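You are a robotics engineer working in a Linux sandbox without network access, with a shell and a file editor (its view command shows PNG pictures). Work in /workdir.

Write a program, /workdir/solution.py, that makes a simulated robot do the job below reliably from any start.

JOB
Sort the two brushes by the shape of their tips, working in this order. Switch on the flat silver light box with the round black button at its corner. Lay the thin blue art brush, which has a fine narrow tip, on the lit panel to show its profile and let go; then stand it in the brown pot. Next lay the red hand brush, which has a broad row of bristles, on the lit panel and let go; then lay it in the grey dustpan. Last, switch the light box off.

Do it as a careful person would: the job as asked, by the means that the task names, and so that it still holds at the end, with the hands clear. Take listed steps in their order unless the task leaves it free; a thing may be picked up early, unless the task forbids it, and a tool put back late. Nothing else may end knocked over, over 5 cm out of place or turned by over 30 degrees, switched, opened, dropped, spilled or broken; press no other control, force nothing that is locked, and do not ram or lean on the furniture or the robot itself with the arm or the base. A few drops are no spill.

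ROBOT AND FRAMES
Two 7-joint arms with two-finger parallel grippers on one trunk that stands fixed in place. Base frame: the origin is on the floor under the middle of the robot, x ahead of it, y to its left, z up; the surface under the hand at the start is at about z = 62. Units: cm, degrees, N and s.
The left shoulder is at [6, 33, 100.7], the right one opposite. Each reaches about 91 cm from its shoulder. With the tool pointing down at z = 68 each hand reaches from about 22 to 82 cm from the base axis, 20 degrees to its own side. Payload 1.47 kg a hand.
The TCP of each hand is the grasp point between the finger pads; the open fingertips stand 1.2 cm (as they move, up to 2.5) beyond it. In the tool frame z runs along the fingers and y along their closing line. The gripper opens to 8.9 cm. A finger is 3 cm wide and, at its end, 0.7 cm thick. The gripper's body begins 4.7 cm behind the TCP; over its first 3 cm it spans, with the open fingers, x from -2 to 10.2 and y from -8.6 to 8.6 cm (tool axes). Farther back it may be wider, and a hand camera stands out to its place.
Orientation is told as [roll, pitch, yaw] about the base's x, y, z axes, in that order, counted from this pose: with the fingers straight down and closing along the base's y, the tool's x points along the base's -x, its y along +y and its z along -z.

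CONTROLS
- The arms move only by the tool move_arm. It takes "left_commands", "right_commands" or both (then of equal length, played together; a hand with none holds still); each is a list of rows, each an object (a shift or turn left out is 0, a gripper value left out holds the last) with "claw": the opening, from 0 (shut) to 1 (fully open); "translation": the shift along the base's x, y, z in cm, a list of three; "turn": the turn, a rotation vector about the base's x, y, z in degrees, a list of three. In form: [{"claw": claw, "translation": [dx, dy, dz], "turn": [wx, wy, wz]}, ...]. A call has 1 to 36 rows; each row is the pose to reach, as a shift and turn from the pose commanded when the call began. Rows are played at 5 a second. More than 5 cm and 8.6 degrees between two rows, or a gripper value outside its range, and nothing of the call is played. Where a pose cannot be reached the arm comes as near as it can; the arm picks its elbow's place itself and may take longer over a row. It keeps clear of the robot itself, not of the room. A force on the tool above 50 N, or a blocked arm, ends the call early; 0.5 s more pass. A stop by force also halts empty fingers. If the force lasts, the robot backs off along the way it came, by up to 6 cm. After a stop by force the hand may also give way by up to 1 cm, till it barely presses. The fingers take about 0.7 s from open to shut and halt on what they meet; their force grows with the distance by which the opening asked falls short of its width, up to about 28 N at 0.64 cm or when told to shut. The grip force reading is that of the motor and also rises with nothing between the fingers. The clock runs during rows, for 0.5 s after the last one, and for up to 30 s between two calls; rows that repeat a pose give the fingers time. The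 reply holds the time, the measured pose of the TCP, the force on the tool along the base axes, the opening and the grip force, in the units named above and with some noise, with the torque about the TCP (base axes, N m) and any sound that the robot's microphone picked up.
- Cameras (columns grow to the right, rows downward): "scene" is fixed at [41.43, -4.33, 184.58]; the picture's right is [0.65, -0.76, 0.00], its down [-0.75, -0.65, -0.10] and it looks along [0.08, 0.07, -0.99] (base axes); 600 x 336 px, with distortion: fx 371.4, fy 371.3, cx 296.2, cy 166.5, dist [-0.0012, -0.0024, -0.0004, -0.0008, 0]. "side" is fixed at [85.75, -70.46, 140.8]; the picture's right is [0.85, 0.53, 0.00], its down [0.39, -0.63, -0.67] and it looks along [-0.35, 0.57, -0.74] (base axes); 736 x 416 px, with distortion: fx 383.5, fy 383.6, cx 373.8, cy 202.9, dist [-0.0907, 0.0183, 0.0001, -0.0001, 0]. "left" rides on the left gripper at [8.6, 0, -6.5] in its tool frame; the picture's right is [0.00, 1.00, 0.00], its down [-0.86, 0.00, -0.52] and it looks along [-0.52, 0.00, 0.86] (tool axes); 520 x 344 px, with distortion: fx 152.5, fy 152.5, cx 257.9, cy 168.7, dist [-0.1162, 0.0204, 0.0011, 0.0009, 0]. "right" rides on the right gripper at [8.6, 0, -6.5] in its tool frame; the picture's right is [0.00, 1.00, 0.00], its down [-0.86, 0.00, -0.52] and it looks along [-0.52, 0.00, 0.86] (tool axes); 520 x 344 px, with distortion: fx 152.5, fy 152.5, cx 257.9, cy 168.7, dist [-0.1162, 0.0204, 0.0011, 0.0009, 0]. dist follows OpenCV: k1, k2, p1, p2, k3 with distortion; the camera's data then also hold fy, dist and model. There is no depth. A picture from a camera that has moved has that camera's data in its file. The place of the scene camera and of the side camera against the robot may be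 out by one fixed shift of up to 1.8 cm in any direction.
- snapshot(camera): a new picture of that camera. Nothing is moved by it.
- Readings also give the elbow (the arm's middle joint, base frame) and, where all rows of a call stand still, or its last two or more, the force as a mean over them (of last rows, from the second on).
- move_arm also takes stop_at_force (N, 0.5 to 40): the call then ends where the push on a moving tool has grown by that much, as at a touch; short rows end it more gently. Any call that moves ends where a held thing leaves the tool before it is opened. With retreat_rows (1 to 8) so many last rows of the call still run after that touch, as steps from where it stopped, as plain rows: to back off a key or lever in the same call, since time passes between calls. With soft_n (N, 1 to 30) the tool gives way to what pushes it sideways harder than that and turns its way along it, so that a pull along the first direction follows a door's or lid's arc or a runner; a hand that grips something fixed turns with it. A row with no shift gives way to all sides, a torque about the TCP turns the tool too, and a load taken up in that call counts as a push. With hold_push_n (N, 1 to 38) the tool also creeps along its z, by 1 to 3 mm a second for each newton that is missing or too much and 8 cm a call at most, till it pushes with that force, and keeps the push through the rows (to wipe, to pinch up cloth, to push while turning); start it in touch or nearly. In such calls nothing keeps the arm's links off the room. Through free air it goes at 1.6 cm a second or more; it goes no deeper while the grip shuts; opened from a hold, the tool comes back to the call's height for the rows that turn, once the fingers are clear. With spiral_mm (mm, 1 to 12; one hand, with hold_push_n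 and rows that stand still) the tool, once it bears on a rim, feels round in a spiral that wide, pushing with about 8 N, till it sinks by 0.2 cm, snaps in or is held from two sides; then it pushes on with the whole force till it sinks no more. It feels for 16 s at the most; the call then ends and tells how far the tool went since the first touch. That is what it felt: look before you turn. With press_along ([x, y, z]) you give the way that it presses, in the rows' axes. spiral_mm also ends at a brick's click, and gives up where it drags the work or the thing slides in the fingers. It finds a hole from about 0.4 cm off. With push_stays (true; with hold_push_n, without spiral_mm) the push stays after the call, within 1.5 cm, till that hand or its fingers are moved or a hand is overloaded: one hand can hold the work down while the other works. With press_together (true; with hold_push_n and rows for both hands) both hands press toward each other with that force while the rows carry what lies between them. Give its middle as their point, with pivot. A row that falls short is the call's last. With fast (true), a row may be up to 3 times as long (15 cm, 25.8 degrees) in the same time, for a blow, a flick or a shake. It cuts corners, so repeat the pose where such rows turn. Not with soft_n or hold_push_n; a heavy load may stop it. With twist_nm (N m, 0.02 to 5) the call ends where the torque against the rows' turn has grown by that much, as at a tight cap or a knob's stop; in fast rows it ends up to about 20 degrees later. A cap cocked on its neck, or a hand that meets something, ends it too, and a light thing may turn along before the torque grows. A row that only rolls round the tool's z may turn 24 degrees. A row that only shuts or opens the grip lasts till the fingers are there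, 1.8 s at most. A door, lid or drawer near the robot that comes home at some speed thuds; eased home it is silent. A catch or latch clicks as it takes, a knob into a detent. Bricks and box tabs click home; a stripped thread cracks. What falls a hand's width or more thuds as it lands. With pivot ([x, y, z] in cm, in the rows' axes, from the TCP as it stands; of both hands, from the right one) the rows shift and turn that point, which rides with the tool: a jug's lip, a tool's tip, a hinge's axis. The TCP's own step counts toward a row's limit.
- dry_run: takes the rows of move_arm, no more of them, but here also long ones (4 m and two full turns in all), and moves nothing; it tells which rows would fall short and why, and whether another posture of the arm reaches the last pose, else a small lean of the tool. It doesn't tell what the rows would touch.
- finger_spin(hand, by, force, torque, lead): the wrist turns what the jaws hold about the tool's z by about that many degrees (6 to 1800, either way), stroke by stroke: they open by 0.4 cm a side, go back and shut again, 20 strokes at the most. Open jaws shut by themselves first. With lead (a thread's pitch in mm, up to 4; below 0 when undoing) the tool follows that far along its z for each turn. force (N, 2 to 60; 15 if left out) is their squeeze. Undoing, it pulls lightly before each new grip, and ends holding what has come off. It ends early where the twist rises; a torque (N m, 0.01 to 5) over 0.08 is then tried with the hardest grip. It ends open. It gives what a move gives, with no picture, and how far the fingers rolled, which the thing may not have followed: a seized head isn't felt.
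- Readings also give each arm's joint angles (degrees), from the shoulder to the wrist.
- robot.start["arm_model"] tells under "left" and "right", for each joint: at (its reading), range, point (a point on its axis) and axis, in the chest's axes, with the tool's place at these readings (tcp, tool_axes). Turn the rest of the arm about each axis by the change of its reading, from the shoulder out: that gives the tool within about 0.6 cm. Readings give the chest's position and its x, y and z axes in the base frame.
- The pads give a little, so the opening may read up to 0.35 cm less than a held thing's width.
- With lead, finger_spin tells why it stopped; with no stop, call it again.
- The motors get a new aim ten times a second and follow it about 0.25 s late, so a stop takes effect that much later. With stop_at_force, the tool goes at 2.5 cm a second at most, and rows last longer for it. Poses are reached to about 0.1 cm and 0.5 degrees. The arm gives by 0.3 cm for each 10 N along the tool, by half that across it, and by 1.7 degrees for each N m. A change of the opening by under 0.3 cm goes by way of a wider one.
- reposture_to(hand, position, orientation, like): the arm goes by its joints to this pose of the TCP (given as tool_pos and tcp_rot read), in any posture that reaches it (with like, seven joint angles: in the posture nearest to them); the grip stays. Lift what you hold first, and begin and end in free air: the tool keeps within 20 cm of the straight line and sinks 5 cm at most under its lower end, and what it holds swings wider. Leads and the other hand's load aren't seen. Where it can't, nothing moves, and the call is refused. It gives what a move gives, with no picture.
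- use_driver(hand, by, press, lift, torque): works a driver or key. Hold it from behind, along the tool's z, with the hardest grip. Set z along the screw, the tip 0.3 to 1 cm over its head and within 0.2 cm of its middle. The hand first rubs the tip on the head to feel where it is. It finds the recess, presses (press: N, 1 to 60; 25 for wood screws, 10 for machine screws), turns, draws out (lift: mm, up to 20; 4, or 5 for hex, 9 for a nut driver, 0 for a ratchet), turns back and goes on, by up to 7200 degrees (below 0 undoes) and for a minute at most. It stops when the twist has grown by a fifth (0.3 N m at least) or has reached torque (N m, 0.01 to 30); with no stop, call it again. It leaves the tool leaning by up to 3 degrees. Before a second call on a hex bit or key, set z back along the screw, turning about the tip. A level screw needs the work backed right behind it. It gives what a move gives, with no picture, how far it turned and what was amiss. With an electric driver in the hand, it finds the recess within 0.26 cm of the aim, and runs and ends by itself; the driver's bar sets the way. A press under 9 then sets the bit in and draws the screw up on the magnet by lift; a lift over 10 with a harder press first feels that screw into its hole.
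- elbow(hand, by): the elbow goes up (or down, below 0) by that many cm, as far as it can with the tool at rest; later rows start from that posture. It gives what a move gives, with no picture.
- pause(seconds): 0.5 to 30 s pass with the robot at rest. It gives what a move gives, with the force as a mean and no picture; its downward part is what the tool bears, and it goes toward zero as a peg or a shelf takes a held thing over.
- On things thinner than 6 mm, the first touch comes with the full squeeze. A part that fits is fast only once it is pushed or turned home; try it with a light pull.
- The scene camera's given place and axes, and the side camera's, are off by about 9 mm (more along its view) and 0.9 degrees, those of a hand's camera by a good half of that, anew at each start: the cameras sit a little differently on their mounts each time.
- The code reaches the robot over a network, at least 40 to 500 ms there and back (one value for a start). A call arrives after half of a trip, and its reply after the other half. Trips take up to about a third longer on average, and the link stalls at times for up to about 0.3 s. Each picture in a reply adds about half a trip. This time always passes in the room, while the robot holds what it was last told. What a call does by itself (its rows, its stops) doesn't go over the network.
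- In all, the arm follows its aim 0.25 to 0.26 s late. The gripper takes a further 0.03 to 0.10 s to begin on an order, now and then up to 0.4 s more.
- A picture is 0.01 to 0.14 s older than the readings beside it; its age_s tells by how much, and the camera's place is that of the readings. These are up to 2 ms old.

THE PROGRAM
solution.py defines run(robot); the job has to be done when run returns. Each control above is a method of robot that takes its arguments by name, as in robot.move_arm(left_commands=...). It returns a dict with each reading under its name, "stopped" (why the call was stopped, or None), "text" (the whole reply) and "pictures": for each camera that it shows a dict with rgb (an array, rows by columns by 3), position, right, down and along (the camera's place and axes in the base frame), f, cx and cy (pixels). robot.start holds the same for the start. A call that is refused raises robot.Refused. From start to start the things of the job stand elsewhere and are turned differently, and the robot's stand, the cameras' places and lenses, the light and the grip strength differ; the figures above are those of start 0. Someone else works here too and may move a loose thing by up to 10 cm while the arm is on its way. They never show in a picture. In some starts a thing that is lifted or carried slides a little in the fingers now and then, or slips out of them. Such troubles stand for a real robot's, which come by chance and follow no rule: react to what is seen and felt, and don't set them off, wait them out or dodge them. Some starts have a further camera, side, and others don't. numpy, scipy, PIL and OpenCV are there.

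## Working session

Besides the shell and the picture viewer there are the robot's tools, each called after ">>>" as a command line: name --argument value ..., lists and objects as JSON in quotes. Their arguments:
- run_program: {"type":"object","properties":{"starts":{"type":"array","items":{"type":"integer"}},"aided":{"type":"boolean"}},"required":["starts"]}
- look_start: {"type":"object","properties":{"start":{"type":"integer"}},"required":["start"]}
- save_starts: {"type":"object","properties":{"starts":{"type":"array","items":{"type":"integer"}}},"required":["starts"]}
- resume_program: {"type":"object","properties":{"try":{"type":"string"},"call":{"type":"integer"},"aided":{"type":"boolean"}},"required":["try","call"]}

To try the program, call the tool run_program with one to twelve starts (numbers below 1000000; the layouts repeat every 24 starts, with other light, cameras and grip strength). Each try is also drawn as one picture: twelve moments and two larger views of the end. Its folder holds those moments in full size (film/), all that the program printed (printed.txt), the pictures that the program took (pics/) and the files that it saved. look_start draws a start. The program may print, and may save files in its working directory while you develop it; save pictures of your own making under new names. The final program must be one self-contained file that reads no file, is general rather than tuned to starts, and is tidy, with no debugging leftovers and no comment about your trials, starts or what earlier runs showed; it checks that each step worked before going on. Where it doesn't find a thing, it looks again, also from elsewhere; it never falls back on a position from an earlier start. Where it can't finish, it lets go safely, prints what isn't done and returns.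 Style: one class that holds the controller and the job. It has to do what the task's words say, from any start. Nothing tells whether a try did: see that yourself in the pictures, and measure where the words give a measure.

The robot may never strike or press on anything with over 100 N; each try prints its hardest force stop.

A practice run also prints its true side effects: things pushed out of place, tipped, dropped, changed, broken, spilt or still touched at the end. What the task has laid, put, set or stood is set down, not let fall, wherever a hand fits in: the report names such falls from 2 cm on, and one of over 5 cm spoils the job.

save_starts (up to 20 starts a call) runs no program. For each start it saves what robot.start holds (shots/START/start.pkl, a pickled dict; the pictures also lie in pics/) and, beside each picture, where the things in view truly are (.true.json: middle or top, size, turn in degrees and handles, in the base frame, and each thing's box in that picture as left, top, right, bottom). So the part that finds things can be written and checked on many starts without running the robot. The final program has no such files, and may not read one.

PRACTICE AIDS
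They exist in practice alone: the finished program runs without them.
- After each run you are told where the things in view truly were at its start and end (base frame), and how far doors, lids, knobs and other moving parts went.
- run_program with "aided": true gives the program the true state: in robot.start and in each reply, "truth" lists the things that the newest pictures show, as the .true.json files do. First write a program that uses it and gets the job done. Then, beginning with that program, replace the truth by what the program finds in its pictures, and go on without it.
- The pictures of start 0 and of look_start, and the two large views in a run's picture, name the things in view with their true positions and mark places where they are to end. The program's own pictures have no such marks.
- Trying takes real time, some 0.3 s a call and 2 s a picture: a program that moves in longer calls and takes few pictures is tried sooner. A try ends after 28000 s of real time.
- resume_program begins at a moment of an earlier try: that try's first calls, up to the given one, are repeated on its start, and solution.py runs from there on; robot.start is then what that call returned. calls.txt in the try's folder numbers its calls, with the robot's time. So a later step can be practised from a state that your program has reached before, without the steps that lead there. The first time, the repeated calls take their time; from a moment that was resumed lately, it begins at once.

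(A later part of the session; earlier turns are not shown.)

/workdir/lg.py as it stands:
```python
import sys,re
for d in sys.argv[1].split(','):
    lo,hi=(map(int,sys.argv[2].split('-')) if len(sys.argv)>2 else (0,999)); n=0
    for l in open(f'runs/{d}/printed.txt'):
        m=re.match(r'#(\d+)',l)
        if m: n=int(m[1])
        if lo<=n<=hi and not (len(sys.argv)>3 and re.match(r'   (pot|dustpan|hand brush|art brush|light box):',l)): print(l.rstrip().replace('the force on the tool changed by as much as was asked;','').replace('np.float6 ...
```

>>> run_program --starts '[10,17,18,19,20,21,22,23,2,3]' --aided true

```text
start 10: the program ran to its end; ended at 216 s after 82 calls; force stops 0; side effects: none; picture: runs/016_start10/film.png
truly, at the start (base frame, cm): art brush middle [40.6, 29.9, 62.5], turned -87.0 degrees; light box top top [72.9, 10.0, 64.2], turned -90.0 degrees; brush water pot middle [41.9, 52.7, 66.2], turned 157.0 degrees; hand brush middle [46.0, 3.1, 65.9], turned -90.0 degrees; dustpan middle [64.2, -27.0, 65.2], turned 0.0 degrees; paper blending stump middle [66.0, 43.0, 62.7], turned -90.0 degrees
truly, at the end (base frame, cm): light box power button middle [58.0, -6.5, 64.2], slid to -0.0 (shut 0.0, open 0.2); art brush middle [40.0, 55.9, 71.9], turned 122.0 degrees; light box top top [72.9, 10.0, 64.2], turned -90.0 degrees; brush water pot middle [41.9, 52.7, 66.2], turned 157.0 degrees; hand brush middle [69.9, -23.5, 66.3], turned -110.0 degrees; dustpan middle [64.2, -27.0, 65.2], turned 0.0 degrees; fixative sprayer trigger middle [14.5, -65.7, 98.0], turned to -0.0 degrees (shut 0.0, open 20.0); fixative sprayer middle [16.0, -63.0, 91.2], turned 60.0 degrees; cotton rag middle [38.5, -66.4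, 80.3], its own corners [[26.5, -55.3, 80.3], [27.0, -76.9, 80.4], [48.9, -76.6, 80.3], [48.5, -55.1, 80.5]], 100% lying open
truly, parts that move: fixative sprayer trigger turns from 0 (shut) to 20 (open) degrees: -0 at the start, -0 to -0 on the way, -0 at the end; top plan chest drawer slides from 0 (shut) to 613 (open) mm: 0 at the start, 0 to 0 on the way, 0 at the end; second plan chest drawer slides from 0 (shut) to 613 (open) mm: 0 at the start, 0 to 0 on the way, 0 at the end; light box power button slides from 0 (shut) to 2 (open) mm: -0 at the start, -0 to 1.4 on the way, -0 at the end; third plan chest drawer slides from 0 (shut) to 613 (open) mm: 0 at the start, 0 to 0 on the way, 0 at the end; fourth plan chest drawer slides from 0 (shut) to 613 (open) mm: 0 at the start, 0 to 0 on the way, 0 at the end; desk lamp switch slides from 0 (shut) to 2 (open) mm: -0 at the start, -0 to -0 on the way, -0 at the end

start 17: the program ran to its end; ended at 229 s after 85 calls; force stops 0; side effects: none; picture: runs/016_start17/film.png
truly, at the start (base frame, cm): light box power button middle [58.0, -16.5, 64.2], slid to -0.0 (shut 0.0, open 0.2); art brush middle [51.8, 14.1, 62.5], turned -101.0 degrees; light box top top [72.9, 0.0, 64.2], turned -90.0 degrees; brush water pot middle [45.9, 32.6, 66.2], turned 96.0 degrees; hand brush middle [41.8, -4.6, 65.9], turned -86.0 degrees; dustpan middle [64.2, -37.0, 65.2], turned 0.0 degrees
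truly, at the end (base frame, cm): light box power button middle [58.0, -16.5, 64.2], slid to -0.0 (shut 0.0, open 0.2); art brush middle [45.5, 36.3, 71.8], turned 97.0 degrees; light box top top [72.9, 0.0, 64.2], turned -90.0 degrees; brush water pot middle [45.9, 32.6, 66.2], turned 96.0 degrees; hand brush middle [69.2, -33.5, 66.3], turned -110.0 degrees; dustpan middle [64.2, -37.0, 65.2], turned 0.0 degrees
truly, parts that move: light box power button slides from 0 (shut) to 2 (open) mm: -0 at the start, -0 to 1.5 on the way, -0 at the end; top plan chest drawer slides from 0 (shut) to 613 (open) mm: 0 at the start, 0 to 0 on the way, 0 at the end; desk lamp switch slides from 0 (shut) to 2 (open) mm: -0 at the start, -0 to -0 on the way, -0 at the end

start 18: the program ran to its end; ended at 141 s after 55 calls; force stops 0; side effects: none; picture: runs/016_start18/film.png
truly, at the start (base frame, cm): light box power button middle [63.0, -16.5, 64.2], slid to -0.0 (shut 0.0, open 0.2); art brush middle [44.8, 5.4, 62.5], turned 87.0 degrees; light box top top [77.9, 0.0, 64.2], turned -90.0 degrees; brush water pot middle [46.4, 39.3, 66.2], turned 12.0 degrees; hand brush middle [51.0, -6.9, 65.9], turned -90.0 degrees; dustpan middle [69.2, -37.0, 65.2], turned 0.0 degrees
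truly, at the end (base frame, cm): light box power button middle [63.0, -16.5, 64.2], slid to -0.0 (shut 0.0, open 0.2); art brush middle [84.0, -2.4, 64.6], turned 123.0 degrees; light box top top [77.9, 0.0, 64.2], turned -90.0 degrees; brush water pot middle [46.4, 39.3, 66.2], turned 12.0 degrees; hand brush middle [51.0, -6.9, 65.9], turned -90.0 degrees; dustpan middle [69.2, -37.0, 65.2], turned 0.0 degrees
truly, parts that move: light box power button slides from 0 (shut) to 2 (open) mm: -0 at the start, -0 to 1.4 on the way, -0 at the end; top plan chest drawer slides from 0 (shut) to 613 (open) mm: 0 at the start, 0 to 0 on the way, 0 at the end; second plan chest drawer slides from 0 (shut) to 613 (open) mm: 0 at the start, 0 to 0 on the way, 0 at the end; third plan chest drawer slides from 0 (shut) to 613 (open) mm: 0 at the start, 0 to 0 on the way, 0 at the end; desk lamp switch slides from 0 (shut) to 2 (open) mm: -0 at the start, -0 to -0 on the way, -0 at the end

start 19: the program ran to its end; ended at 326 s after 110 calls; force stops 0; side effects: none; picture: runs/016_start19/film.png
truly, at the start (base frame, cm): light box power button middle [58.0, -11.5, 64.2], slid to -0.0 (shut 0.0, open 0.2); art brush middle [38.4, 9.2, 62.5], turned -85.0 degrees; light box top top [72.9, 5.0, 64.2], turned -90.0 degrees; brush water pot middle [52.1, 45.0, 66.2], turned 29.0 degrees; hand brush middle [46.0, -1.9, 65.9], turned -90.0 degrees; dustpan middle [78.8, -34.6, 65.2], turned 166.0 degrees; light box middle [72.0, 5.0, 63.1], turned -90.0 degrees; paper blending stump middle [66.0, 38.0, 62.7], turned -90.0 degrees; desk lamp middle [80.5, 35.0, 84.8], turned -65.0 degrees; top plan chest drawer middle [65.5, 2.0, 53.2], slid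 to 0.0 (shut 0.0, open 61.3)
truly, at the end (base frame, cm): light box power button middle [58.0, -11.5, 64.2], slid to -0.0 (shut 0.0, open 0.2); art brush middle [52.6, 48.7, 71.8], turned 81.0 degrees; light box top top [72.9, 5.0, 64.2], turned -90.0 degrees; brush water pot middle [52.1, 45.0, 66.2], turned 29.0 degrees; hand brush middle [73.4, -30.6, 66.3], turned -73.0 degrees; dustpan middle [78.8, -34.6, 65.2], turned 166.0 degrees; fixative sprayer middle [16.0, -68.0, 91.2], turned 60.0 degrees; fixative sprayer trigger middle [14.5, -70.7, 98.0], turned to -0.0 degrees (shut 0.0, open 20.0)
truly, parts that move: light box power button slides from 0 (shut) to 2 (open) mm: -0 at the start, -0 to 1.4 on the way, -0 at the end; top plan chest drawer slides from 0 (shut) to 613 (open) mm: 0 at the start, 0 to 0 on the way, 0 at the end; fixative sprayer trigger turns from 0 (shut) to 20 (open) degrees: -0 at the start, -0 to -0 on the way, -0 at the end; second plan chest drawer slides from 0 (shut) to 613 (open) mm: 0 at the start, 0 to 0 on the way, 0 at the end; desk lamp switch slides from 0 (shut) to 2 (open) mm: -0 at the start, -0 to -0 on the way, -0 at the end

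start 20: the program ran to its end; ended at 220 s after 86 calls; force stops 0; side effects: none; picture: runs/016_start20/film.png
truly, at the start (base frame, cm): light box power button middle [58.0, -16.5, 64.2], slid to -0.0 (shut 0.0, open 0.2); art brush middle [43.0, 15.0, 62.5], turned -90.0 degrees; light box top top [72.9, 0.0, 64.2], turned -90.0 degrees; brush water pot middle [54.1, 36.9, 66.2], turned 6.0 degrees; hand brush middle [49.7, -1.3, 65.9], turned -102.0 degrees; dustpan middle [55.1, -41.4, 65.2], turned -8.0 degrees; paper blending stump middle [66.0, 33.0, 62.7], turned -90.0 degrees; light box middle [72.0, 0.0, 63.1], turned -90.0 degrees; desk lamp middle [80.5, 30.0, 84.8], turned -65.0 degrees
truly, at the end (base frame, cm): light box power button middle [58.0, -16.5, 64.2], slid to -0.0 (shut 0.0, open 0.2); art brush middle [56.0, 40.1, 71.9], turned 64.0 degrees; light box top top [72.9, 0.0, 64.2], turned -90.0 degrees; brush water pot middle [54.1, 36.9, 66.2], turned 6.0 degrees; hand brush middle [60.5, -38.8, 66.3], turned -119.0 degrees; dustpan middle [55.1, -41.4, 65.2], turned -8.0 degrees
truly, parts that move: light box power button slides from 0 (shut) to 2 (open) mm: -0 at the start, -0 to 1.4 on the way, -0 at the end; top plan chest drawer slides from 0 (shut) to 613 (open) mm: 0 at the start, 0 to 0 on the way, 0 at the end; desk lamp switch slides from 0 (shut) to 2 (open) mm: -0 at the start, -0 to -0 on the way, -0 at the end

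start 21: the program ran to its end; ended at 221 s after 85 calls; force stops 0; side effects: none; picture: runs/016_start21/film.png
truly, at the start (base frame, cm): light box power button middle [53.0, -11.5, 64.2], slid to -0.0 (shut 0.0, open 0.2); art brush middle [38.0, 20.0, 62.5], turned -90.0 degrees; light box top top [67.9, 5.0, 64.2], turned -90.0 degrees; brush water pot middle [43.1, 45.0, 66.2], turned 151.0 degrees; hand brush middle [46.9, 12.7, 65.9], turned -93.0 degrees; dustpan middle [49.6, -37.4, 65.2], turned 179.0 degrees; paper blending stump middle [61.0, 38.0, 62.7], turned -90.0 degrees; desk lamp middle [75.5, 35.0, 84.8], turned -65.0 degrees; light box middle [67.0, 5.0, 63.1], turned -90.0 degrees; top plan chest drawer middle [60.5, 2.0, 53.2], slid to 0.0 (shut 0.0, open 61.3)
truly, at the end (base frame, cm): light box power button middle [53.0, -11.5, 64.2], slid to -0.0 (shut 0.0, open 0.2); art brush middle [43.3, 48.7, 71.9], turned 88.0 degrees; light box top top [67.9, 5.0, 64.2], turned -90.0 degrees; brush water pot middle [43.1, 45.0, 66.2], turned 151.0 degrees; hand brush middle [45.1, -33.1, 66.3], turned -70.0 degrees; dustpan middle [49.6, -37.4, 65.2], turned 179.0 degrees
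truly, parts that move: light box power button slides from 0 (shut) to 2 (open) mm: -0 at the start, -0 to 1.3 on the way, -0 at the end; top plan chest drawer slides from 0 (shut) to 613 (open) mm: 0 at the start, 0 to 0 on the way, 0 at the end; second plan chest drawer slides from 0 (shut) to 613 (open) mm: 0 at the start, 0 to 0 on the way, 0 at the end; third plan chest drawer slides from 0 (shut) to 613 (open) mm: 0 at the start, 0 to 0 on the way, 0 at the end; fourth plan chest drawer slides from 0 (shut) to 613 (open) mm: 0 at the start, 0 to 0 on the way, 0 at the end

start 22: the program ran to its end; ended at 251 s after 88 calls; force stops 0; side effects: none; picture: runs/016_start22/film.png
truly, at the start (base frame, cm): light box power button middle [63.0, -11.5, 64.2], slid to -0.0 (shut 0.0, open 0.2); art brush middle [44.6, 10.5, 62.5], turned 84.0 degrees; light box top top [77.9, 5.0, 64.2], turned -90.0 degrees; brush water pot middle [52.5, 38.0, 66.2], turned -135.0 degrees; hand brush middle [51.5, -18.8, 65.9], turned -102.0 degrees; dustpan middle [81.9, -33.8, 65.2], turned -173.0 degrees; cotton rag middle [43.4, -71.4, 80.3], its own corners [[31.5, -60.3, 80.3], [32.0, -81.9, 80.4], [53.9, -81.6, 80.3], [53.5, -60.1, 80.5]], 100% lying open
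truly, at the end (base frame, cm): light box power button middle [63.0, -11.5, 64.2], slid to -0.0 (shut 0.0, open 0.2); art brush middle [52.1, 41.7, 71.8], turned 96.0 degrees; light box top top [77.9, 5.0, 64.2], turned -90.0 degrees; brush water pot middle [52.5, 38.0, 66.2], turned -135.0 degrees; hand brush middle [77.2, -30.5, 66.3], turned -63.0 degrees; dustpan middle [81.9, -33.8, 65.2], turned -173.0 degrees; fixative sprayer trigger middle [19.5, -70.7, 98.0], turned to -0.0 degrees (shut 0.0, open 20.0); fixative sprayer middle [21.0, -68.0, 91.2], turned 60.0 degrees
truly, parts that move: light box power button slides from 0 (shut) to 2 (open) mm: -0 at the start, -0 to 1.4 on the way, -0 at the end; top plan chest drawer slides from 0 (shut) to 613 (open) mm: 0 at the start, 0 to 0 on the way, 0 at the end; second plan chest drawer slides from 0 (shut) to 613 (open) mm: 0 at the start, 0 to 0 on the way, 0 at the end; third plan chest drawer slides from 0 (shut) to 613 (open) mm: 0 at the start, 0 to 0 on the way, 0 at the end; fixative sprayer trigger turns from 0 (shut) to 20 (open) degrees: -0 at the start, -0 to -0 on the way, -0 at the end; desk lamp switch slides from 0 (shut) to 2 (open) mm: -0 at the start, -0 to -0 on the way, -0 at the end

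start 23: the program ran to its end; ended at 290 s after 124 calls; force stops 0; side effects: none; picture: runs/016_start23/film.png
truly, at the start (base frame, cm): light box power button middle [58.0, -6.5, 64.2], slid to -0.0 (shut 0.0, open 0.2); art brush middle [43.0, 25.0, 62.5], turned -90.0 degrees; light box top top [72.9, 10.0, 64.2], turned -90.0 degrees; brush water pot middle [45.9, 52.1, 66.2], turned 82.0 degrees; hand brush middle [46.0, 3.1, 65.9], turned -90.0 degrees; dustpan middle [63.2, -32.4, 65.2], turned 1.0 degrees
truly, at the end (base frame, cm): light box power button middle [58.0, -6.5, 64.2], slid to -0.0 (shut 0.0, open 0.2); art brush middle [46.3, 55.8, 71.9], turned 90.0 degrees; light box top top [72.9, 10.0, 64.2], turned -90.0 degrees; brush water pot middle [45.9, 52.1, 66.2], turned 82.0 degrees; hand brush middle [65.2, 9.0, 68.1], turned -90.0 degrees; dustpan middle [63.2, -32.4, 65.2], turned 1.0 degrees; fixative sprayer trigger middle [14.5, -65.7, 98.0], turned to -0.0 degrees (shut 0.0, open 20.0); fixative sprayer middle [16.0, -63.0, 91.2], turned 60.0 degrees; cotton rag middle [38.5, -66.4, 80.3], its own corners [[26.5, -55.3, 80.3], [27.0, -76.9, 80.4], [48.9, -76.6, 80.3], [48.5, -55.1, 80.5]], 100% lying open
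truly, parts that move: light box power button slides from 0 (shut) to 2 (open) mm: -0 at the start, -0 to 1.4 on the way, -0 at the end; fixative sprayer trigger turns from 0 (shut) to 20 (open) degrees: -0 at the start, -0 to -0 on the way, -0 at the end; top plan chest drawer slides from 0 (shut) to 613 (open) mm: 0 at the start, 0 to 0 on the way, 0 at the end

start 2: the program ran to its end; ended at 94 s after 36 calls; force stops 0; side effects: none; picture: runs/016_start2/film.png
truly, at the start (base frame, cm): light box power button middle [63.0, -16.5, 64.2], slid to -0.0 (shut 0.0, open 0.2); art brush middle [51.3, 19.8, 62.5], turned 71.0 degrees; light box top top [77.9, 0.0, 64.2], turned -90.0 degrees; brush water pot middle [57.9, 43.4, 66.2], turned 119.0 degrees; hand brush middle [51.0, -6.9, 65.9], turned -90.0 degrees; dustpan middle [60.9, -41.8, 65.2], turned -7.0 degrees; paper blending stump middle [71.0, 33.0, 62.7], turned -90.0 degrees; desk lamp middle [85.5, 30.0, 84.8], turned -65.0 degrees; light box middle [77.0, 0.0, 63.1], turned -90.0 degrees
truly, at the end (base frame, cm): light box power button middle [63.0, -16.5, 64.2], slid to -0.0 (shut 0.0, open 0.2); art brush middle [67.8, -3.3, 64.7], turned 89.0 degrees; light box top top [77.9, 0.0, 64.2], turned -90.0 degrees; brush water pot middle [57.9, 43.4, 66.2], turned 119.0 degrees; hand brush middle [51.0, -6.9, 65.9], turned -90.0 degrees; dustpan middle [60.9, -41.8, 65.2], turned -7.0 degrees
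truly, parts that move: light box power button slides from 0 (shut) to 2 (open) mm: -0 at the start, -0 to 1.3 on the way, -0 at the end; top plan chest drawer slides from 0 (shut) to 613 (open) mm: 0 at the start, 0 to 0 on the way, 0 at the end; second plan chest drawer slides from 0 (shut) to 613 (open) mm: 0 at the start, 0 to 0 on the way, 0 at the end; third plan chest drawer slides from 0 (shut) to 613 (open) mm: 0 at the start, 0 to 0 on the way, 0 at the end; desk lamp switch slides from 0 (shut) to 2 (open) mm: -0 at the start, -0 to -0 on the way, -0 at the end; fourth plan chest drawer slides from 0 (shut) to 613 (open) mm: 0 at the start, 0 to 0 on the way, 0 at the end

start 3: the program ran to its end; ended at 214 s after 81 calls; force stops 0; side effects: none; picture: runs/016_start3/film.png
truly, at the start (base frame, cm): light box power button middle [58.0, -6.5, 64.2], slid to -0.0 (shut 0.0, open 0.2); art brush middle [40.5, 13.6, 62.5], turned -95.0 degrees; light box top top [72.9, 10.0, 64.2], turned -90.0 degrees; brush water pot middle [53.4, 47.0, 66.2], turned 163.0 degrees; hand brush middle [46.0, 3.1, 65.9], turned -90.0 degrees; dustpan middle [62.4, -27.8, 65.2], turned 0.0 degrees
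truly, at the end (base frame, cm): light box power button middle [58.0, -6.5, 64.2], slid to -0.0 (shut 0.0, open 0.2); art brush middle [54.7, 51.1, 72.4], turned 73.0 degrees; light box top top [72.9, 10.0, 64.2], turned -90.0 degrees; brush water pot middle [53.4, 47.0, 66.2], turned 163.0 degrees; hand brush middle [68.2, -24.1, 66.3], turned -109.0 degrees; dustpan middle [62.4, -27.8, 65.2], turned 0.0 degrees; fixative sprayer trigger middle [14.5, -65.7, 98.0], turned to -0.0 degrees (shut 0.0, open 20.0); fixative sprayer middle [16.0, -63.0, 91.2], turned 60.0 degrees; cotton rag middle [38.5, -66.4, 80.3], its own corners [[26.5, -55.3, 80.3], [27.0, -76.9, 80.4], [48.9, -76.6, 80.3], [48.5, -55.1, 80.5]], 100% lying open
truly, parts that move: light box power button slides from 0 (shut) to 2 (open) mm: -0 at the start, -0 to 1.4 on the way, -0 at the end; fixative sprayer trigger turns from 0 (shut) to 20 (open) degrees: -0 at the start, -0 to -0 on the way, -0 at the end; top plan chest drawer slides from 0 (shut) to 613 (open) mm: 0 at the start, 0 to 0 on the way, 0 at the end; second plan chest drawer slides from 0 (shut) to 613 (open) mm: 0 at the start, 0 to 0 on the way, 0 at the end; desk lamp switch slides from 0 (shut) to 2 (open) mm: -0 at the start, -0 to -0 on the way, -0 at the end
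```

```bash
cd /workdir && cat > sb.sh <<'E'
for d in runs/$1_*; do echo "${d#runs/}: $(awk '/^#/{n=$1} /Setback|Not done|job is done|Trace/{print n" "$0}' $d/printed.txt | sed 's/Setback: //' | uniq -c -f1 | tr -s ' ' | cut -c1-110 | tr '\n' ';')"; done
E
bash sb.sh 016; python3 lg.py 016_start18 28-44 | grep -v -E "^   (pot|dustpan|hand b)" | cut -c1-180;  python3 lg.py 016_start2 27-32 | grep -v -E "^   (dustpan|hand b)" | cut -c1-180
```

```text
016_start10:  1 #82 The job is done.;
016_start17:  1 #85 The job is done.;
016_start18:  1 #35 the art brush is not between the fingers; 5 #39 no way to take the art brush; 1 #55 Not done: stand the art brush in the pot; lay the hand brush on the lit panel; lay the hand brush in th;
016_start19:  1 #35 the art brush is not between the fingers; 1 #110 The job is done.;
016_start2:  6 #29 no clear way for the left hand; 1 #36 Not done: stand the art brush in the pot; lay the hand brush on the lit panel; lay the hand brush in th;
016_start20:  1 #86 The job is done.;
016_start21:  1 #85 The job is done.;
016_start22:  1 #88 The job is done.;
016_start23:  1 #21 the art brush is not between the fingers; 6 #76 the hand brush was not seen to lie still; 1 #124 Not done: lay the hand brush in the dustpan;
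016_start3:  1 #81 The job is done.;
#28 move l t73 p[72.27, 2.25, 67.07] r[-0.1, 20.1, 134.9] F[0.3, -0.4, -0.6] w2.96 q[37, 69, -19, 68, 45, 32, -49]
#29 move l t76 p[69.4, 5.23, 78.35] r[-0.1, 20.1, 134.9] F[-0.3, 0.3, 0.1] w2.96 q[40, 48, -22, 88, 42, 34, -50]
#30 snap left
   art brush: True [ 77.7  -2.6  64.2 132.8]  d0.7 sc [(0.97, 1.0), 0] err [0.  0.5] -2 tilt 0
   light box: True [77.1  0.4 62.   0.2]  d1.6 sc [(0.7, 0.76), (0.77, 0.77)] err [0.1 0.4] 0 tilt 0
   plan_grasp ['art brush', 'pot'] -> ((2.4353219709016605), 'left', array([  3.3,   0. ,   2.9,   0. , -32. ]))  (0.2s)
   plan_grasp ['art brush', 'pot'] -> ((2.4353219709016605), 'left', array([  3.3,   0. ,   2.9,   0. , -32. ]))  (0.2s)
#31 move l t80 p[71.14, 4.57, 77.31] r[0.0, 32.0, 132.9] F[0.1, 0.7, 0.2] w2.96 q[32, 48, -10, 89, 58, 22, -71]
#32 snap left
   art brush: True [ 77.6  -2.5  64.2 136. ]  d0.7 sc [(0.95, 1.0), 0] err [-0.1  0.6] 1 tilt 0
#33 move l t83 p[71.81, 3.14, 74.8] r[-0.4, 32.1, 135.6] F[-0.3, -0.3, -1.2] w2.96 q[33, 53, -10, 85, 58, 19, -67]
#34 move l t88 p[75.09, -0.04, 67.13] r[-0.4, 32.0, 135.6] F[-0.3, 0.5, 1.0] w2.96 q[32, 72, -11, 64, 54, 20, -60] stopped in row 23 (left hand):  the commanded pose now l
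#35 snap left
   between_fingers ['left', 'art brush'] -> False  (0.1s)
Setback: the art brush is not between the fingers
#36 move l t91 p[71.78, 3.17, 74.71] r[0.2, 32.1, 136.0] F[0.2, -0.2, -0.2] w2.96 q[32, 53, -8, 85, 56, 18, -66]
#37 move l t95 p[61.2, 0.77, 83.94] r[0.1, 9.3, 76.5] F[0.8, 0.3, -0.1] w8.84 q[39, 40, -15, 84, 22, 57, -88]
#38 move l t98 p[65.54, -2.5, 84.01] r[-0.1, -19.8, 0.5] F[0.4, 0.6, -0.2] w8.84 q[42, 41, -11, 86, -7, 37, -140]
#39 snap left
   art brush: True [ 83.5  -2.4  64.2 120.6]  d1.1 sc [0, (0.9, 1.0), 0] err [-0.5  0. ] -2 tilt 72
   plan_grasp ['art brush', 'pot'] -> ((121.13462582687622), 'left', array([  3.7,   0. ,   2.8,   0. , -42. ]))  (0.2s)
   plan_grasp ['art brush', 'light box'] -> ((121.7972720800559), 'left', array([  3.7,   0. ,   2.8,   0. , -42. ]))  (1.3s)
Setback: no way to take the art brush
#40 move l t103 p[71.48, -2.38, 83.97] r[-0.1, -19.8, 0.6] F[0.5, -0.4, -0.2] w8.84 q[36, 52, -8, 67, -5, 44, -144]
#41 snap left
   art brush: True [ 83.6  -2.4  64.2 120.8]  d0.9 sc [(0.94, 1.0), 0] err [-0.4 -0. ] -2 tilt 72
   plan_grasp ['art brush', 'pot'] -> ((120.84229714529306), 'left', array([  3.7,   0. ,   2.8,   0. , -42. ]))  (0.2s)
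   plan_grasp ['art brush', 'light box'] -> ((121.50354980804119), 'left', array([  3.7,   0. ,   2.8,   0. , -42. ]))  (1.4s)
Setback: no way to take the art brush
#42 move l t107 p[71.62, -2.43, 83.99] r[-0.1, -19.8, 0.6] F[-1.0, -0.5, 0.6] w8.84 q[36, 52, -8, 67, -5, 45, -144]
#43 snap left
   art brush: True [ 83.6  -2.4  64.2 120.5]  d0.9 sc [(0.94, 1.0), 0] err [-0.4  0. ] -3 tilt 72
   plan_grasp ['art brush', 'pot'] -> ((132.56343407765172), 'left', array([  3.7,   0. ,   2.8,   0. , -42. ]))  (0.2s)
   plan_grasp ['art brush', 'light box'] -> ((133.22908299077616), 'left', array([  3.7,   0. ,   2.8,   0. , -42. ]))  (1.4s)
Setback: no way to take the art brush
#44 move l t112 p[71.57, -2.31, 84.0] r[-0.1, -19.8, 0.6] F[-0.2, -0.5, -0.2] w8.84 q[36, 52, -8, 67, -5, 44, -144]
#27 move r t69 p[67.48, -5.69, 78.74] r[0.1, 0.1, -90.0] F[0.2, 0.2, -0.4] w3.05 q[13, 54, 17, 69, -16, 60, -58]
#28 snap right
   pot: False [57.6 43.  62.   0. ]  d1.6 sc [(0.86, 0.99), 0]
   art brush: True [67.8 -2.8 64.2 86.8]  d0.6 sc [(0.97, 1.0), 0] err [0.  0.5] -2 tilt 0
   light box: False [76.6 -0.3 62.  -0.5]  d2.5 sc [0, 0]
   plan_grasp ['art brush', 'pot'] -> ((12.267778421106652), 'left', array([  1.4,   0. ,   2.9,   0. , -22. ]))  (0.2s)
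   plan_grasp ['art brush', 'pot'] -> ((12.267778421106652), 'left', array([  1.4,   0. ,   2.9,   0. , -22. ]))  (0.2s)
#29 move r t74 p[36.88, -33.42, 109.75] r[0.4, 0.1, -28.6] F[-0.3, 0.1, -0.2] w8.9 q[-12, -33, 8, 125, 4, 88, -157]
Setback: no clear way for the left hand
   plan_grasp ['art brush', 'pot'] -> ((12.267778421106652), 'left', array([  1.4,   0. ,   2.9,   0. , -22. ]))  (0.2s)
   plan_grasp ['art brush', 'pot'] -> ((12.267778421106652), 'left', array([  1.4,   0. ,   2.9,   0. , -22. ]))  (0.2s)
Setback: no clear way for the left hand
   plan_grasp ['art brush', 'pot'] -> ((12.267778421106652), 'left', array([  1.4,   0. ,   2.9,   0. , -22. ]))  (0.2s)
   plan_grasp ['art brush', 'pot'] -> ((12.267778421106652), 'left', array([  1.4,   0. ,   2.9,   0. , -22. ]))  (0.2s)
Setback: no clear way for the left hand
   plan_grasp ['art brush', 'pot'] -> ((12.267778421106652), 'left', array([  1.4,   0. ,   2.9,   0. , -22. ]))  (0.2s)
   plan_grasp ['art brush', 'pot'] -> ((12.267778421106652), 'left', array([  1.4,   0. ,   2.9,   0. , -22. ]))  (0.2s)
Setback: no clear way for the left hand
   plan_grasp ['art brush', 'pot'] -> ((12.267778421106652), 'left', array([  1.4,   0. ,   2.9,   0. , -22. ]))  (0.2s)
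   plan_grasp ['art brush', 'pot'] -> ((12.267778421106652), 'left', array([  1.4,   0. ,   2.9,   0. , -22. ]))  (0.2s)
Setback: no clear way for the left hand
   plan_grasp ['art brush', 'pot'] -> ((12.267778421106652), 'left', array([  1.4,   0. ,   2.9,   0. , -22. ]))  (0.2s)
   plan_grasp ['art brush', 'pot'] -> ((12.267778421106652), 'left', array([  1.4,   0. ,   2.9,   0. , -22. ]))  (0.2s)
Setback: no clear way for the left hand
#30 move r t81 p[62.36, -16.75, 84.87] r[0.3, 0.3, -44.6] F[0.2, 0.7, 0.3] w0.0 q[-1, 31, 21, 97, -12, 54, -112]
#31 snap right
   pot: False [57.6 43.  62.   0. ]  d1.6 sc [0]
   light box: True [77.3  0.1 62.  -0.9]  d1.4 sc [(0.79, 0.84), (0.93, 0.94)] err [0.3 0.1] -1 tilt 0
   glow [] -> 1.9787441492080688  (0.0s)
#32 move r t84 p[62.45, -16.36, 69.8] r[0.3, 0.3, -44.6] F[0.4, 0.4, -0.3] w0.0 q[2, 47, 16, 97, -19, 38, -107]
```

```bash
cd /workdir && ls && cat build.sh && wc -l src/*.py && cat src/10_head.py src/20_arm.py
```

```text
build.sh
debug_tail.py
dm.py
ds.py
e2.sh
ed.py
es.py
ev.py
kin.py
lg.py
m.py
mm.py
mont.py
pics
probe_base.py
res0.pkl
res16.pkl
rp.py
runs
sb.sh
shots
solution.py
src
start0
t1.py
t2.py
t3.py
t4.py
t5.py
t6.py
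t7.py
t8.py
tab.py
tp.py
tv.py
tvs.py
v
vis.py
#!/bin/bash
cd /workdir
if [ "$1" = final ]; then cat src/*.py > solution.py; else cat src/*.py debug_tail.py > solution.py; fi
python3 -c "import solution" && wc -l solution.py
  158 src/10_head.py
  133 src/20_arm.py
  356 src/30_vision.py
  197 src/40_plan.py
  108 src/50_move.py
  287 src/60_job.py
 1239 total
"""Sort two brushes by the shape of their tips, showing each on a light box first.

Units are cm and degrees in the base frame. A tool pose is [x, y, z, yaw, tilt]: yaw is the
heading that the hand camera faces, and a positive tilt swings the fingers toward it.
A thing's pose is [x, y, z of what it rests on, yaw].
"""
import cv2
import numpy as np
from scipy.spatial.transform import Rotation

HANDS = ("left", "right")
CAMERAS = ("scene", *HANDS)
SIDE = {"left": 1, "right": -1}
DESK_Z = 62.0
DESK_HALF = np.array([34.75, 48.5])
FULL_OPENING = 8.9
TOOL_DOWN = np.diag([-1.0, 1.0, -1.0])
FINGERTIPS = np.array([[1.5, -4.8, 0.93], [1.5, 4.8, 0.93]])  # as the hand camera sees them, open
# Balls that fill an arm's links: a joint, a radius, and shifts from that joint along the last five axes.
LINK_BALLS = np.array([
    (1, 8.0, 0, 0, 0, 0, 0), (1, 8.0, -10, 0, 0, 0, 0), (1, 7.0, -20, 0, 0, 0, 0), (2, 7.0, 0, 0, 0, 0, 0),
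    (3, 6.5, 0, 0, 0, 0, 0), (3, 6.5, 0, 7.5, 0, 0, 0), (4, 7.0, 0, 5, 30, 0, 0), (4, 6.5, 0, 0, 24, 0, 0),
    (4, 6.0, 0, 0, 16, 2, 0), (4, 5.0, 0, 0, 8, 8, 0), (5, 5.5, 0, 0, 0, 7.5, 0), (5, 6.0, 0, 0, 0, 0, 0),
    (6, 6.0, 0, 0, 0, 0, 9)])
WOOD_TONE = np.array([4.89, 4.72, 4.565])  # log colour of the desk under neutral light

BOX_HEIGHT = 2.2
BOX_HALF = np.array([16.0, 21.0])
BUTTON = np.array([-14.0, -16.5, 2.4])  # in the light box's frame
PANEL_MIDDLE = np.array([0.9, 0.0, BOX_HEIGHT])
PANEL_HALF = np.array([12.6, 18.5])
POT_RADIUS, POT_HEIGHT, POT_FLOOR = 3.8, 8.5, 0.7
PAN_FLOOR = 0.3
ART_HALF, ART_RADIUS = 11.25, 0.45  # the art brush's x points to its tip
ART_PROFILE = np.array([  # along it, over shaft, ferrule and hairs: how blue it looks, and how dark
    [-11.6, -10.8, -5.0, 2.0, 4.6, 5.3, 7.7, 8.5, 10.0, 11.5],
    [0.0, 0.15, 0.55, 0.85, 0.7, 0.2, 0.15, -0.25, -0.25, 0.0],
    [0.0, 0.2, 0.5, 0.7, 0.6, 0.3, 0.25, 0.6, 0.5, 0.0]])
PAN_MIDDLE = np.array([3.7, 0.0, PAN_FLOOR])  # the dustpan's x points to its lip
HAND_WEIGHT, HAND_BALANCE = 2.3, 3.7  # the hand brush's weight in N, and where along it that acts
FALLEN = {"brush on its left": 1, "brush on its right": -1}  # the hand brush on a side: where its back faces in y
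LEAN = 12.0  # of the art brush as it is let go in the pot

# What to keep clear of: the margin wanted, and blocks (middle, half sizes, rounding) in the thing's frame.
SOLIDS = {
    "robot": (4.0, [(0, 0, 37, 15, 46, 37, 0)]),
    "desk": (6.0, [(0, 97, 50, 200, 40, 150, 0), (76, 0, 50, 40, 200, 150, 0),  # the walls of its corner
                   (0, -101, 0, 200, 40, 18, 0), (-90, -101, 0, 50, 40, 45, 0)]),  # the bench beside it
    "light box": (1.5, [(0, 0, 1.1, 16, 21, 1.1, 0)]),
    "pot": (2.0, [(0, 0, 4.25, 0, 0, 4.25, POT_RADIUS)]),
    "dustpan": (2.0, [(-3.9, 0, 2.9, 0.8, 12.2, 2.9, 0), (-10.6, 0, 5.5, 6.6, 1.3, 1, 0)]
                + [(x, y, top / 2, 2.2, 0.4, top / 2, 0) for y in (-11.8, 11.8)
                   for x, top in ((-2, 5.5), (2.4, 5.2), (6.8, 3.4), (11.2, 1.6))]),
    "art brush": (1.0, [(0, 0, ART_RADIUS, ART_HALF, ART_RADIUS, ART_RADIUS, 0)]),
    "standing brush": (3.0, [(0, 0, 12, 0, 0, 12, 11)]),
    "hand brush": (2.0, [(6.3, 0, 3.9, 7.9, 1.8, 3.9, 0), (-7.8, 0, 6.5, 6.4, 1.2, 1.2, 0)]),  # x to its head
    **{form: (2.0, [(6.3, 0, 1.8, 7.9, 3.0, 1.8, 0), (-7.8, 3.7 * back, 3.0, 6.4, 1.0, 0.6, 0)])
       for form, back in FALLEN.items()},
}
LOOKS = {"light box": ("light box", "lit panel")}
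LOOKS_ONCE_HANDLED = {"art brush": ("art brush", "standing brush"), "hand brush": ("hand brush", *FALLEN)}
TOO_COSTLY = 14.0
MOVABLE = ("pot", "dustpan", "hand brush", "art brush")
HOME = {"art brush": "pot", "hand brush": "dustpan"}
WIDTH = {"art brush": 0.9, "hand brush": 3.6, **dict.fromkeys(FALLEN, 6.0)}
JAWS = {"art brush": 3.0, "hand brush": 6.4, **dict.fromkeys(FALLEN, 8.6)}
STANDING_TILTS = (-22, -32, -42)
FINGER_CORNER = 1.3
HOVER = 12.0


class BrushSorter:
    """Finds the things with the cameras, plans on a model of the arms, and does the job."""

    def __init__(self, robot):
        self.robot = robot
        self.readings = dict(robot.start)
        self.arms = {hand: self.arm_model(hand) for hand in HANDS}
        self.aim = {hand: self.measured(hand) for hand in HANDS}  # the pose last commanded
        self.shapes = self.make_shapes()
        self.solids = dict(SOLIDS)
        self.camera_shift = {hand: np.zeros(3) for hand in HANDS}
        self.wood = {}
        self.rays = {}
        self.things = {"robot": np.zeros(4)}  # poses
        self.doubt = {}  # how far each pose may be out
        self.form = {}  # how a brush lies, as a key of the shapes and solids
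        self.holder = None
        self.held = None
        self.grasp = None  # the tool's pose in the held thing's frame
        self.way_back = {}  # for a hand that is down at its work, the clear pose that it came from
        self.handled = set()
        self.shining = False

    # ------------------------------------------------------------------ geometry

    @staticmethod
    def ramp(value, low, high):
        return np.clip((value - low) / (high - low), 0.0, 1.0)

    @staticmethod
    def wrap(angle):
        return (angle + 180.0) % 360.0 - 180.0

    @classmethod
    def near(cls, pose, other, distance, angle=180):
        return np.linalg.norm(pose[:3] - other[:3]) < distance and abs(cls.wrap(pose[3] - other[3])) <= angle

    @staticmethod
    def grid(*axes):
        return np.stack(np.meshgrid(*axes, indexing="ij"), -1).reshape(-1, len(axes)).astype(float)

    @staticmethod
    def heading(yaw):
        angle = np.radians(yaw)
        return np.stack([np.cos(angle), np.sin(angle), np.zeros_like(angle)], -1)

    @staticmethod
    def to_base(pose, point):
        """Points of a thing's frame in the base frame."""
        pose, point = np.asarray(pose), np.asarray(point)
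        cos, sin = np.cos(np.radians(pose[..., 3])), np.sin(np.radians(pose[..., 3]))
        return np.stack([pose[..., 0] + cos * point[..., 0] - sin * point[..., 1],
                         pose[..., 1] + sin * point[..., 0] + cos * point[..., 1],
                         pose[..., 2] + point[..., 2]], -1)

    @staticmethod
    def to_local(pose, point):
        """Points of the base frame in a thing's frame."""
        cos, sin = np.cos(np.radians(pose[3])), np.sin(np.radians(pose[3]))
        return (np.asarray(point) - pose[:3]) @ np.array([[cos, -sin, 0], [sin, cos, 0], [0, 0, 1]])

    @classmethod
    def compose(cls, pose, inner):
        """A thing's or tool's pose, given in another thing's frame, in the base frame."""
        pose, inner = np.asarray(pose, float), np.asarray(inner, float)
        place = cls.to_base(pose, inner)
        rest = np.broadcast_to(inner[..., 3:], place.shape[:-1] + inner[..., 3:].shape[-1:]).copy()
        rest[..., 0] += pose[..., 3]
        return np.concatenate([place, rest], -1)

    @classmethod
    def backed_off(cls, pose, distance):
        """Tool poses drawn back along the fingers."""
        pose = np.array(pose, float)
        pose[..., :3] -= distance * cls.tool_axes(pose)[..., 2]
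        return pose

    @classmethod
    def tool_axes(cls, pose):
        """The tool's x, y and z as columns."""
        pose = np.asarray(pose, float)
        ahead, tilt = cls.heading(pose[..., 3]), np.radians(pose[..., 4:5])
        up = np.array([0.0, 0.0, 1.0])
        x = -np.cos(tilt) * ahead - np.sin(tilt) * up
        z = np.sin(tilt) * ahead - np.cos(tilt) * up
        return np.stack([x, np.cross(z, x), z], -1)

    # ------------------------------------------------------------------ model of the arms

    def arm_model(self, hand):
        model = self.robot.start["arm_model"][hand]
        chest = np.array(self.readings["chest position"])
        turn = np.array(self.readings["chest axes"])
        axes = np.array(model["axis"]) @ turn
        return {"at": np.array(model["at"]), "range": np.array(model["range"]),
                "points": np.array(model["point"]) @ turn + chest,
                "axes": axes / np.linalg.norm(axes, axis=1, keepdims=True),
                "tcp": np.array(model["tcp"]) @ turn + chest,
                "tool": (np.array(model["tool_axes"]) @ turn).T}

    def joints(self, hand):
        return np.array(self.readings[hand + "_joint angles"])

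    def opening(self, hand):
        return self.readings[hand + "_width"]

    def measured(self, hand):
        """The TCP's place and axes."""
        turn = Rotation.from_euler("xyz", self.readings[hand + "_tcp_rot"], degrees=True)
        return np.array(self.readings[hand + "_tool_pos"]), turn.as_matrix() @ TOOL_DOWN

    def pose(self, hand):
        _, pitch, yaw = self.readings[hand + "_tcp_rot"]
        pose = np.array([*self.readings[hand + "_tool_pos"], yaw, -pitch])
        return self.wound(hand, pose, self.joints(hand)[6])

    def azimuth(self, hand, pose):
        offset = pose[..., :2] - self.arms[hand]["points"][1, :2]
        return np.degrees(np.arctan2(offset[..., 1], offset[..., 0]))

    def wound(self, hand, pose, wrist=0.0):
        """Poses with yaw counted as the last joint winds, so that a steady turn keeps off its stops."""
        pose = np.array(pose, float)
        middle = self.azimuth(hand, pose) + SIDE[hand] * (wrist + 180)
        pose[..., 3] = middle + self.wrap(pose[..., 3] - middle)
        return pose

    def chain(self, hand, joints):
        """TCP, tool axes, and each joint's point and axis, for rows of joint angles."""
        arm = self.arms[hand]
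        turn = np.tile(np.eye(3), (len(joints), 1, 1))
        shift = np.zeros((len(joints), 3))
        points, axes = [], []
        for point, axis, angle in zip(arm["points"], arm["axes"], np.radians(joints - arm["at"]).T):
            points.append(turn @ point + shift)
            axes.append(turn @ axis)
            cross = np.cross(np.eye(3), axis)
            angle = angle[:, None, None]
            turn = turn @ (np.eye(3) + np.sin(angle) * cross + (1 - np.cos(angle)) * (cross @ cross))
            shift = points[-1] - turn @ point
        return turn @ arm["tcp"] + shift, turn @ arm["tool"], np.stack(points, 1), np.stack(axes, 1)

    def follow(self, hand, joints, paths, swivel=1.0):
        """Joint angles and misses along tool paths [path, step, 5], by least joint motion.

        That is how the arm itself moves; with swivel 0 the third joint is held still.
        """
        joints = np.tile(joints, (len(paths), 1)) if joints.ndim == 1 else joints
        ease = np.array([1, 1, swivel, 1, 1, 1, 1])
        trail, misses = [], []
        for goal in paths.transpose(1, 0, 2):
            goal_axes = self.tool_axes(goal)
            for _ in range(2):
                tcp, tool, points, axes = self.chain(hand, joints)
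                twist = np.cross(tool, goal_axes, axis=1).sum(2) / 2
                error = np.hstack([goal[:, :3] - tcp, 30 * twist])
                rates = np.concatenate([np.cross(axes, tcp[:, None] - points), 30 * axes], 2) * ease[:, None]
                normal = rates.transpose(0, 2, 1) @ rates + np.eye(6)
                step = np.degrees(rates @ np.linalg.solve(normal, error[..., None]))[..., 0] * ease
                joints = joints + step / np.maximum(1, np.abs(step).max(1, keepdims=True) / 25)
            trail.append(joints)
            misses.append(np.linalg.norm(error, axis=1))
        return np.stack(trail, 1), np.stack(misses, 1)

    def posture(self, hand, poses):
        """Joint angles and misses for rows of tool poses, with the elbow straight above the arm."""
        azimuth = self.azimuth(hand, poses)
        joints = np.tile([0.0, 25, 0, 105, 0, 50, 0], (len(poses), 1))
        joints[:, 0] = -SIDE[hand] * azimuth
        joints[:, 6] = self.wrap(SIDE[hand] * (poses[:, 3] - azimuth) - 180)
        trail, misses = self.follow(hand, joints, np.repeat(poses[:, None], 4, 1), swivel=0.0)
        return trail[:, -1], misses[:, -1]

    @staticmethod
    def finger_reach(opening):
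        """How far the fingertips stand beyond the TCP."""
        return np.sqrt(5.5 ** 2 - (opening / 2 - 0.9) ** 2) - 3.0

    def hand_balls(self, opening):
        """Balls [x, y, z, radius] that fill the gripper and its camera, in the tool frame."""
        tip, inner = self.finger_reach(opening), opening / 2
        finger = [(x, inner + 0.4, tip - 0.6, 0.55) for x in (-1, 0, 1)]
        finger += [(x, inner + 0.6, tip - back, 0.75) for x in (-0.8, 0.8) for back in (1.6, 2.7)]
        finger += [(x, inner + 1.1, tip - 4.1, 1.1) for x in (-0.6, 0.6)]
        finger += [(0, inner + 2.6, tip - 6.1, 1.5), (0, inner / 2 + 3.0, tip / 2 - 7.6, 1.7),
                   (0, inner / 2 + 1.2, tip / 2 - 6.4, 1.4), (0, 2.4, -10.6, 3.7)]
        body = [(0, 0, -15, 4.6), (-5, 0, -12, 3.6), (0, 0, -20, 5.0),
                (5, 0, -13, 2.0), (7, 0, -10.5, 1.8), (8.6, 0, -7.3, 2.6)]
        return np.array(finger + [(x, -y, z, r) for x, y, z, r in finger] + body)

    def arm_balls(self, hand, joints, carried):
        """Balls [row, ball, 4] that fill the arm's links, followed by those riding on the tool."""
        tcp, tool, points, axes = self.chain(hand, joints)
        links = points[:, LINK_BALLS[:, 0].astype(int)] + SIDE[hand] * LINK_BALLS[:, 2:] @ axes[:, 2:]
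        riding = tcp[:, None] + carried[:, :3] @ tool.transpose(0, 2, 1)
        middles, radii = np.concatenate([links, riding], 1), np.append(LINK_BALLS[:, 1], carried[:, 3])
        return np.dstack([middles, np.broadcast_to(radii, middles.shape[:2])])

    def thing_balls(self, name):
        """Balls that fill a brush, in its own frame."""
        balls = []
        for block in self.solids[self.form.get(name, name)][1]:
            middle, half = np.array(block[:3]), np.array(block[3:6])
            radius = half.min()
            spans = [np.linspace(-h, h, 1 + int(np.ceil(h))) for h in half - radius]
            balls.append(self.grid(*spans, radius) + [*middle, 0])
        return np.vstack(balls)

    def carried_balls(self, hand):
        """What the hand holds and the gripper itself, in the tool frame."""
        balls = self.hand_balls(self.opening(hand))
        if hand != self.holder:
            return balls
        load = self.thing_balls(self.held)
        load[:, :3] = (load[:, :3] - self.grasp[:3]) @ self.tool_axes(self.grasp)
        return np.vstack([load, balls])

    def present_balls(self, hand):
        return self.arm_balls(hand, self.joints(hand)[None], self.carried_balls(hand))[0]
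```

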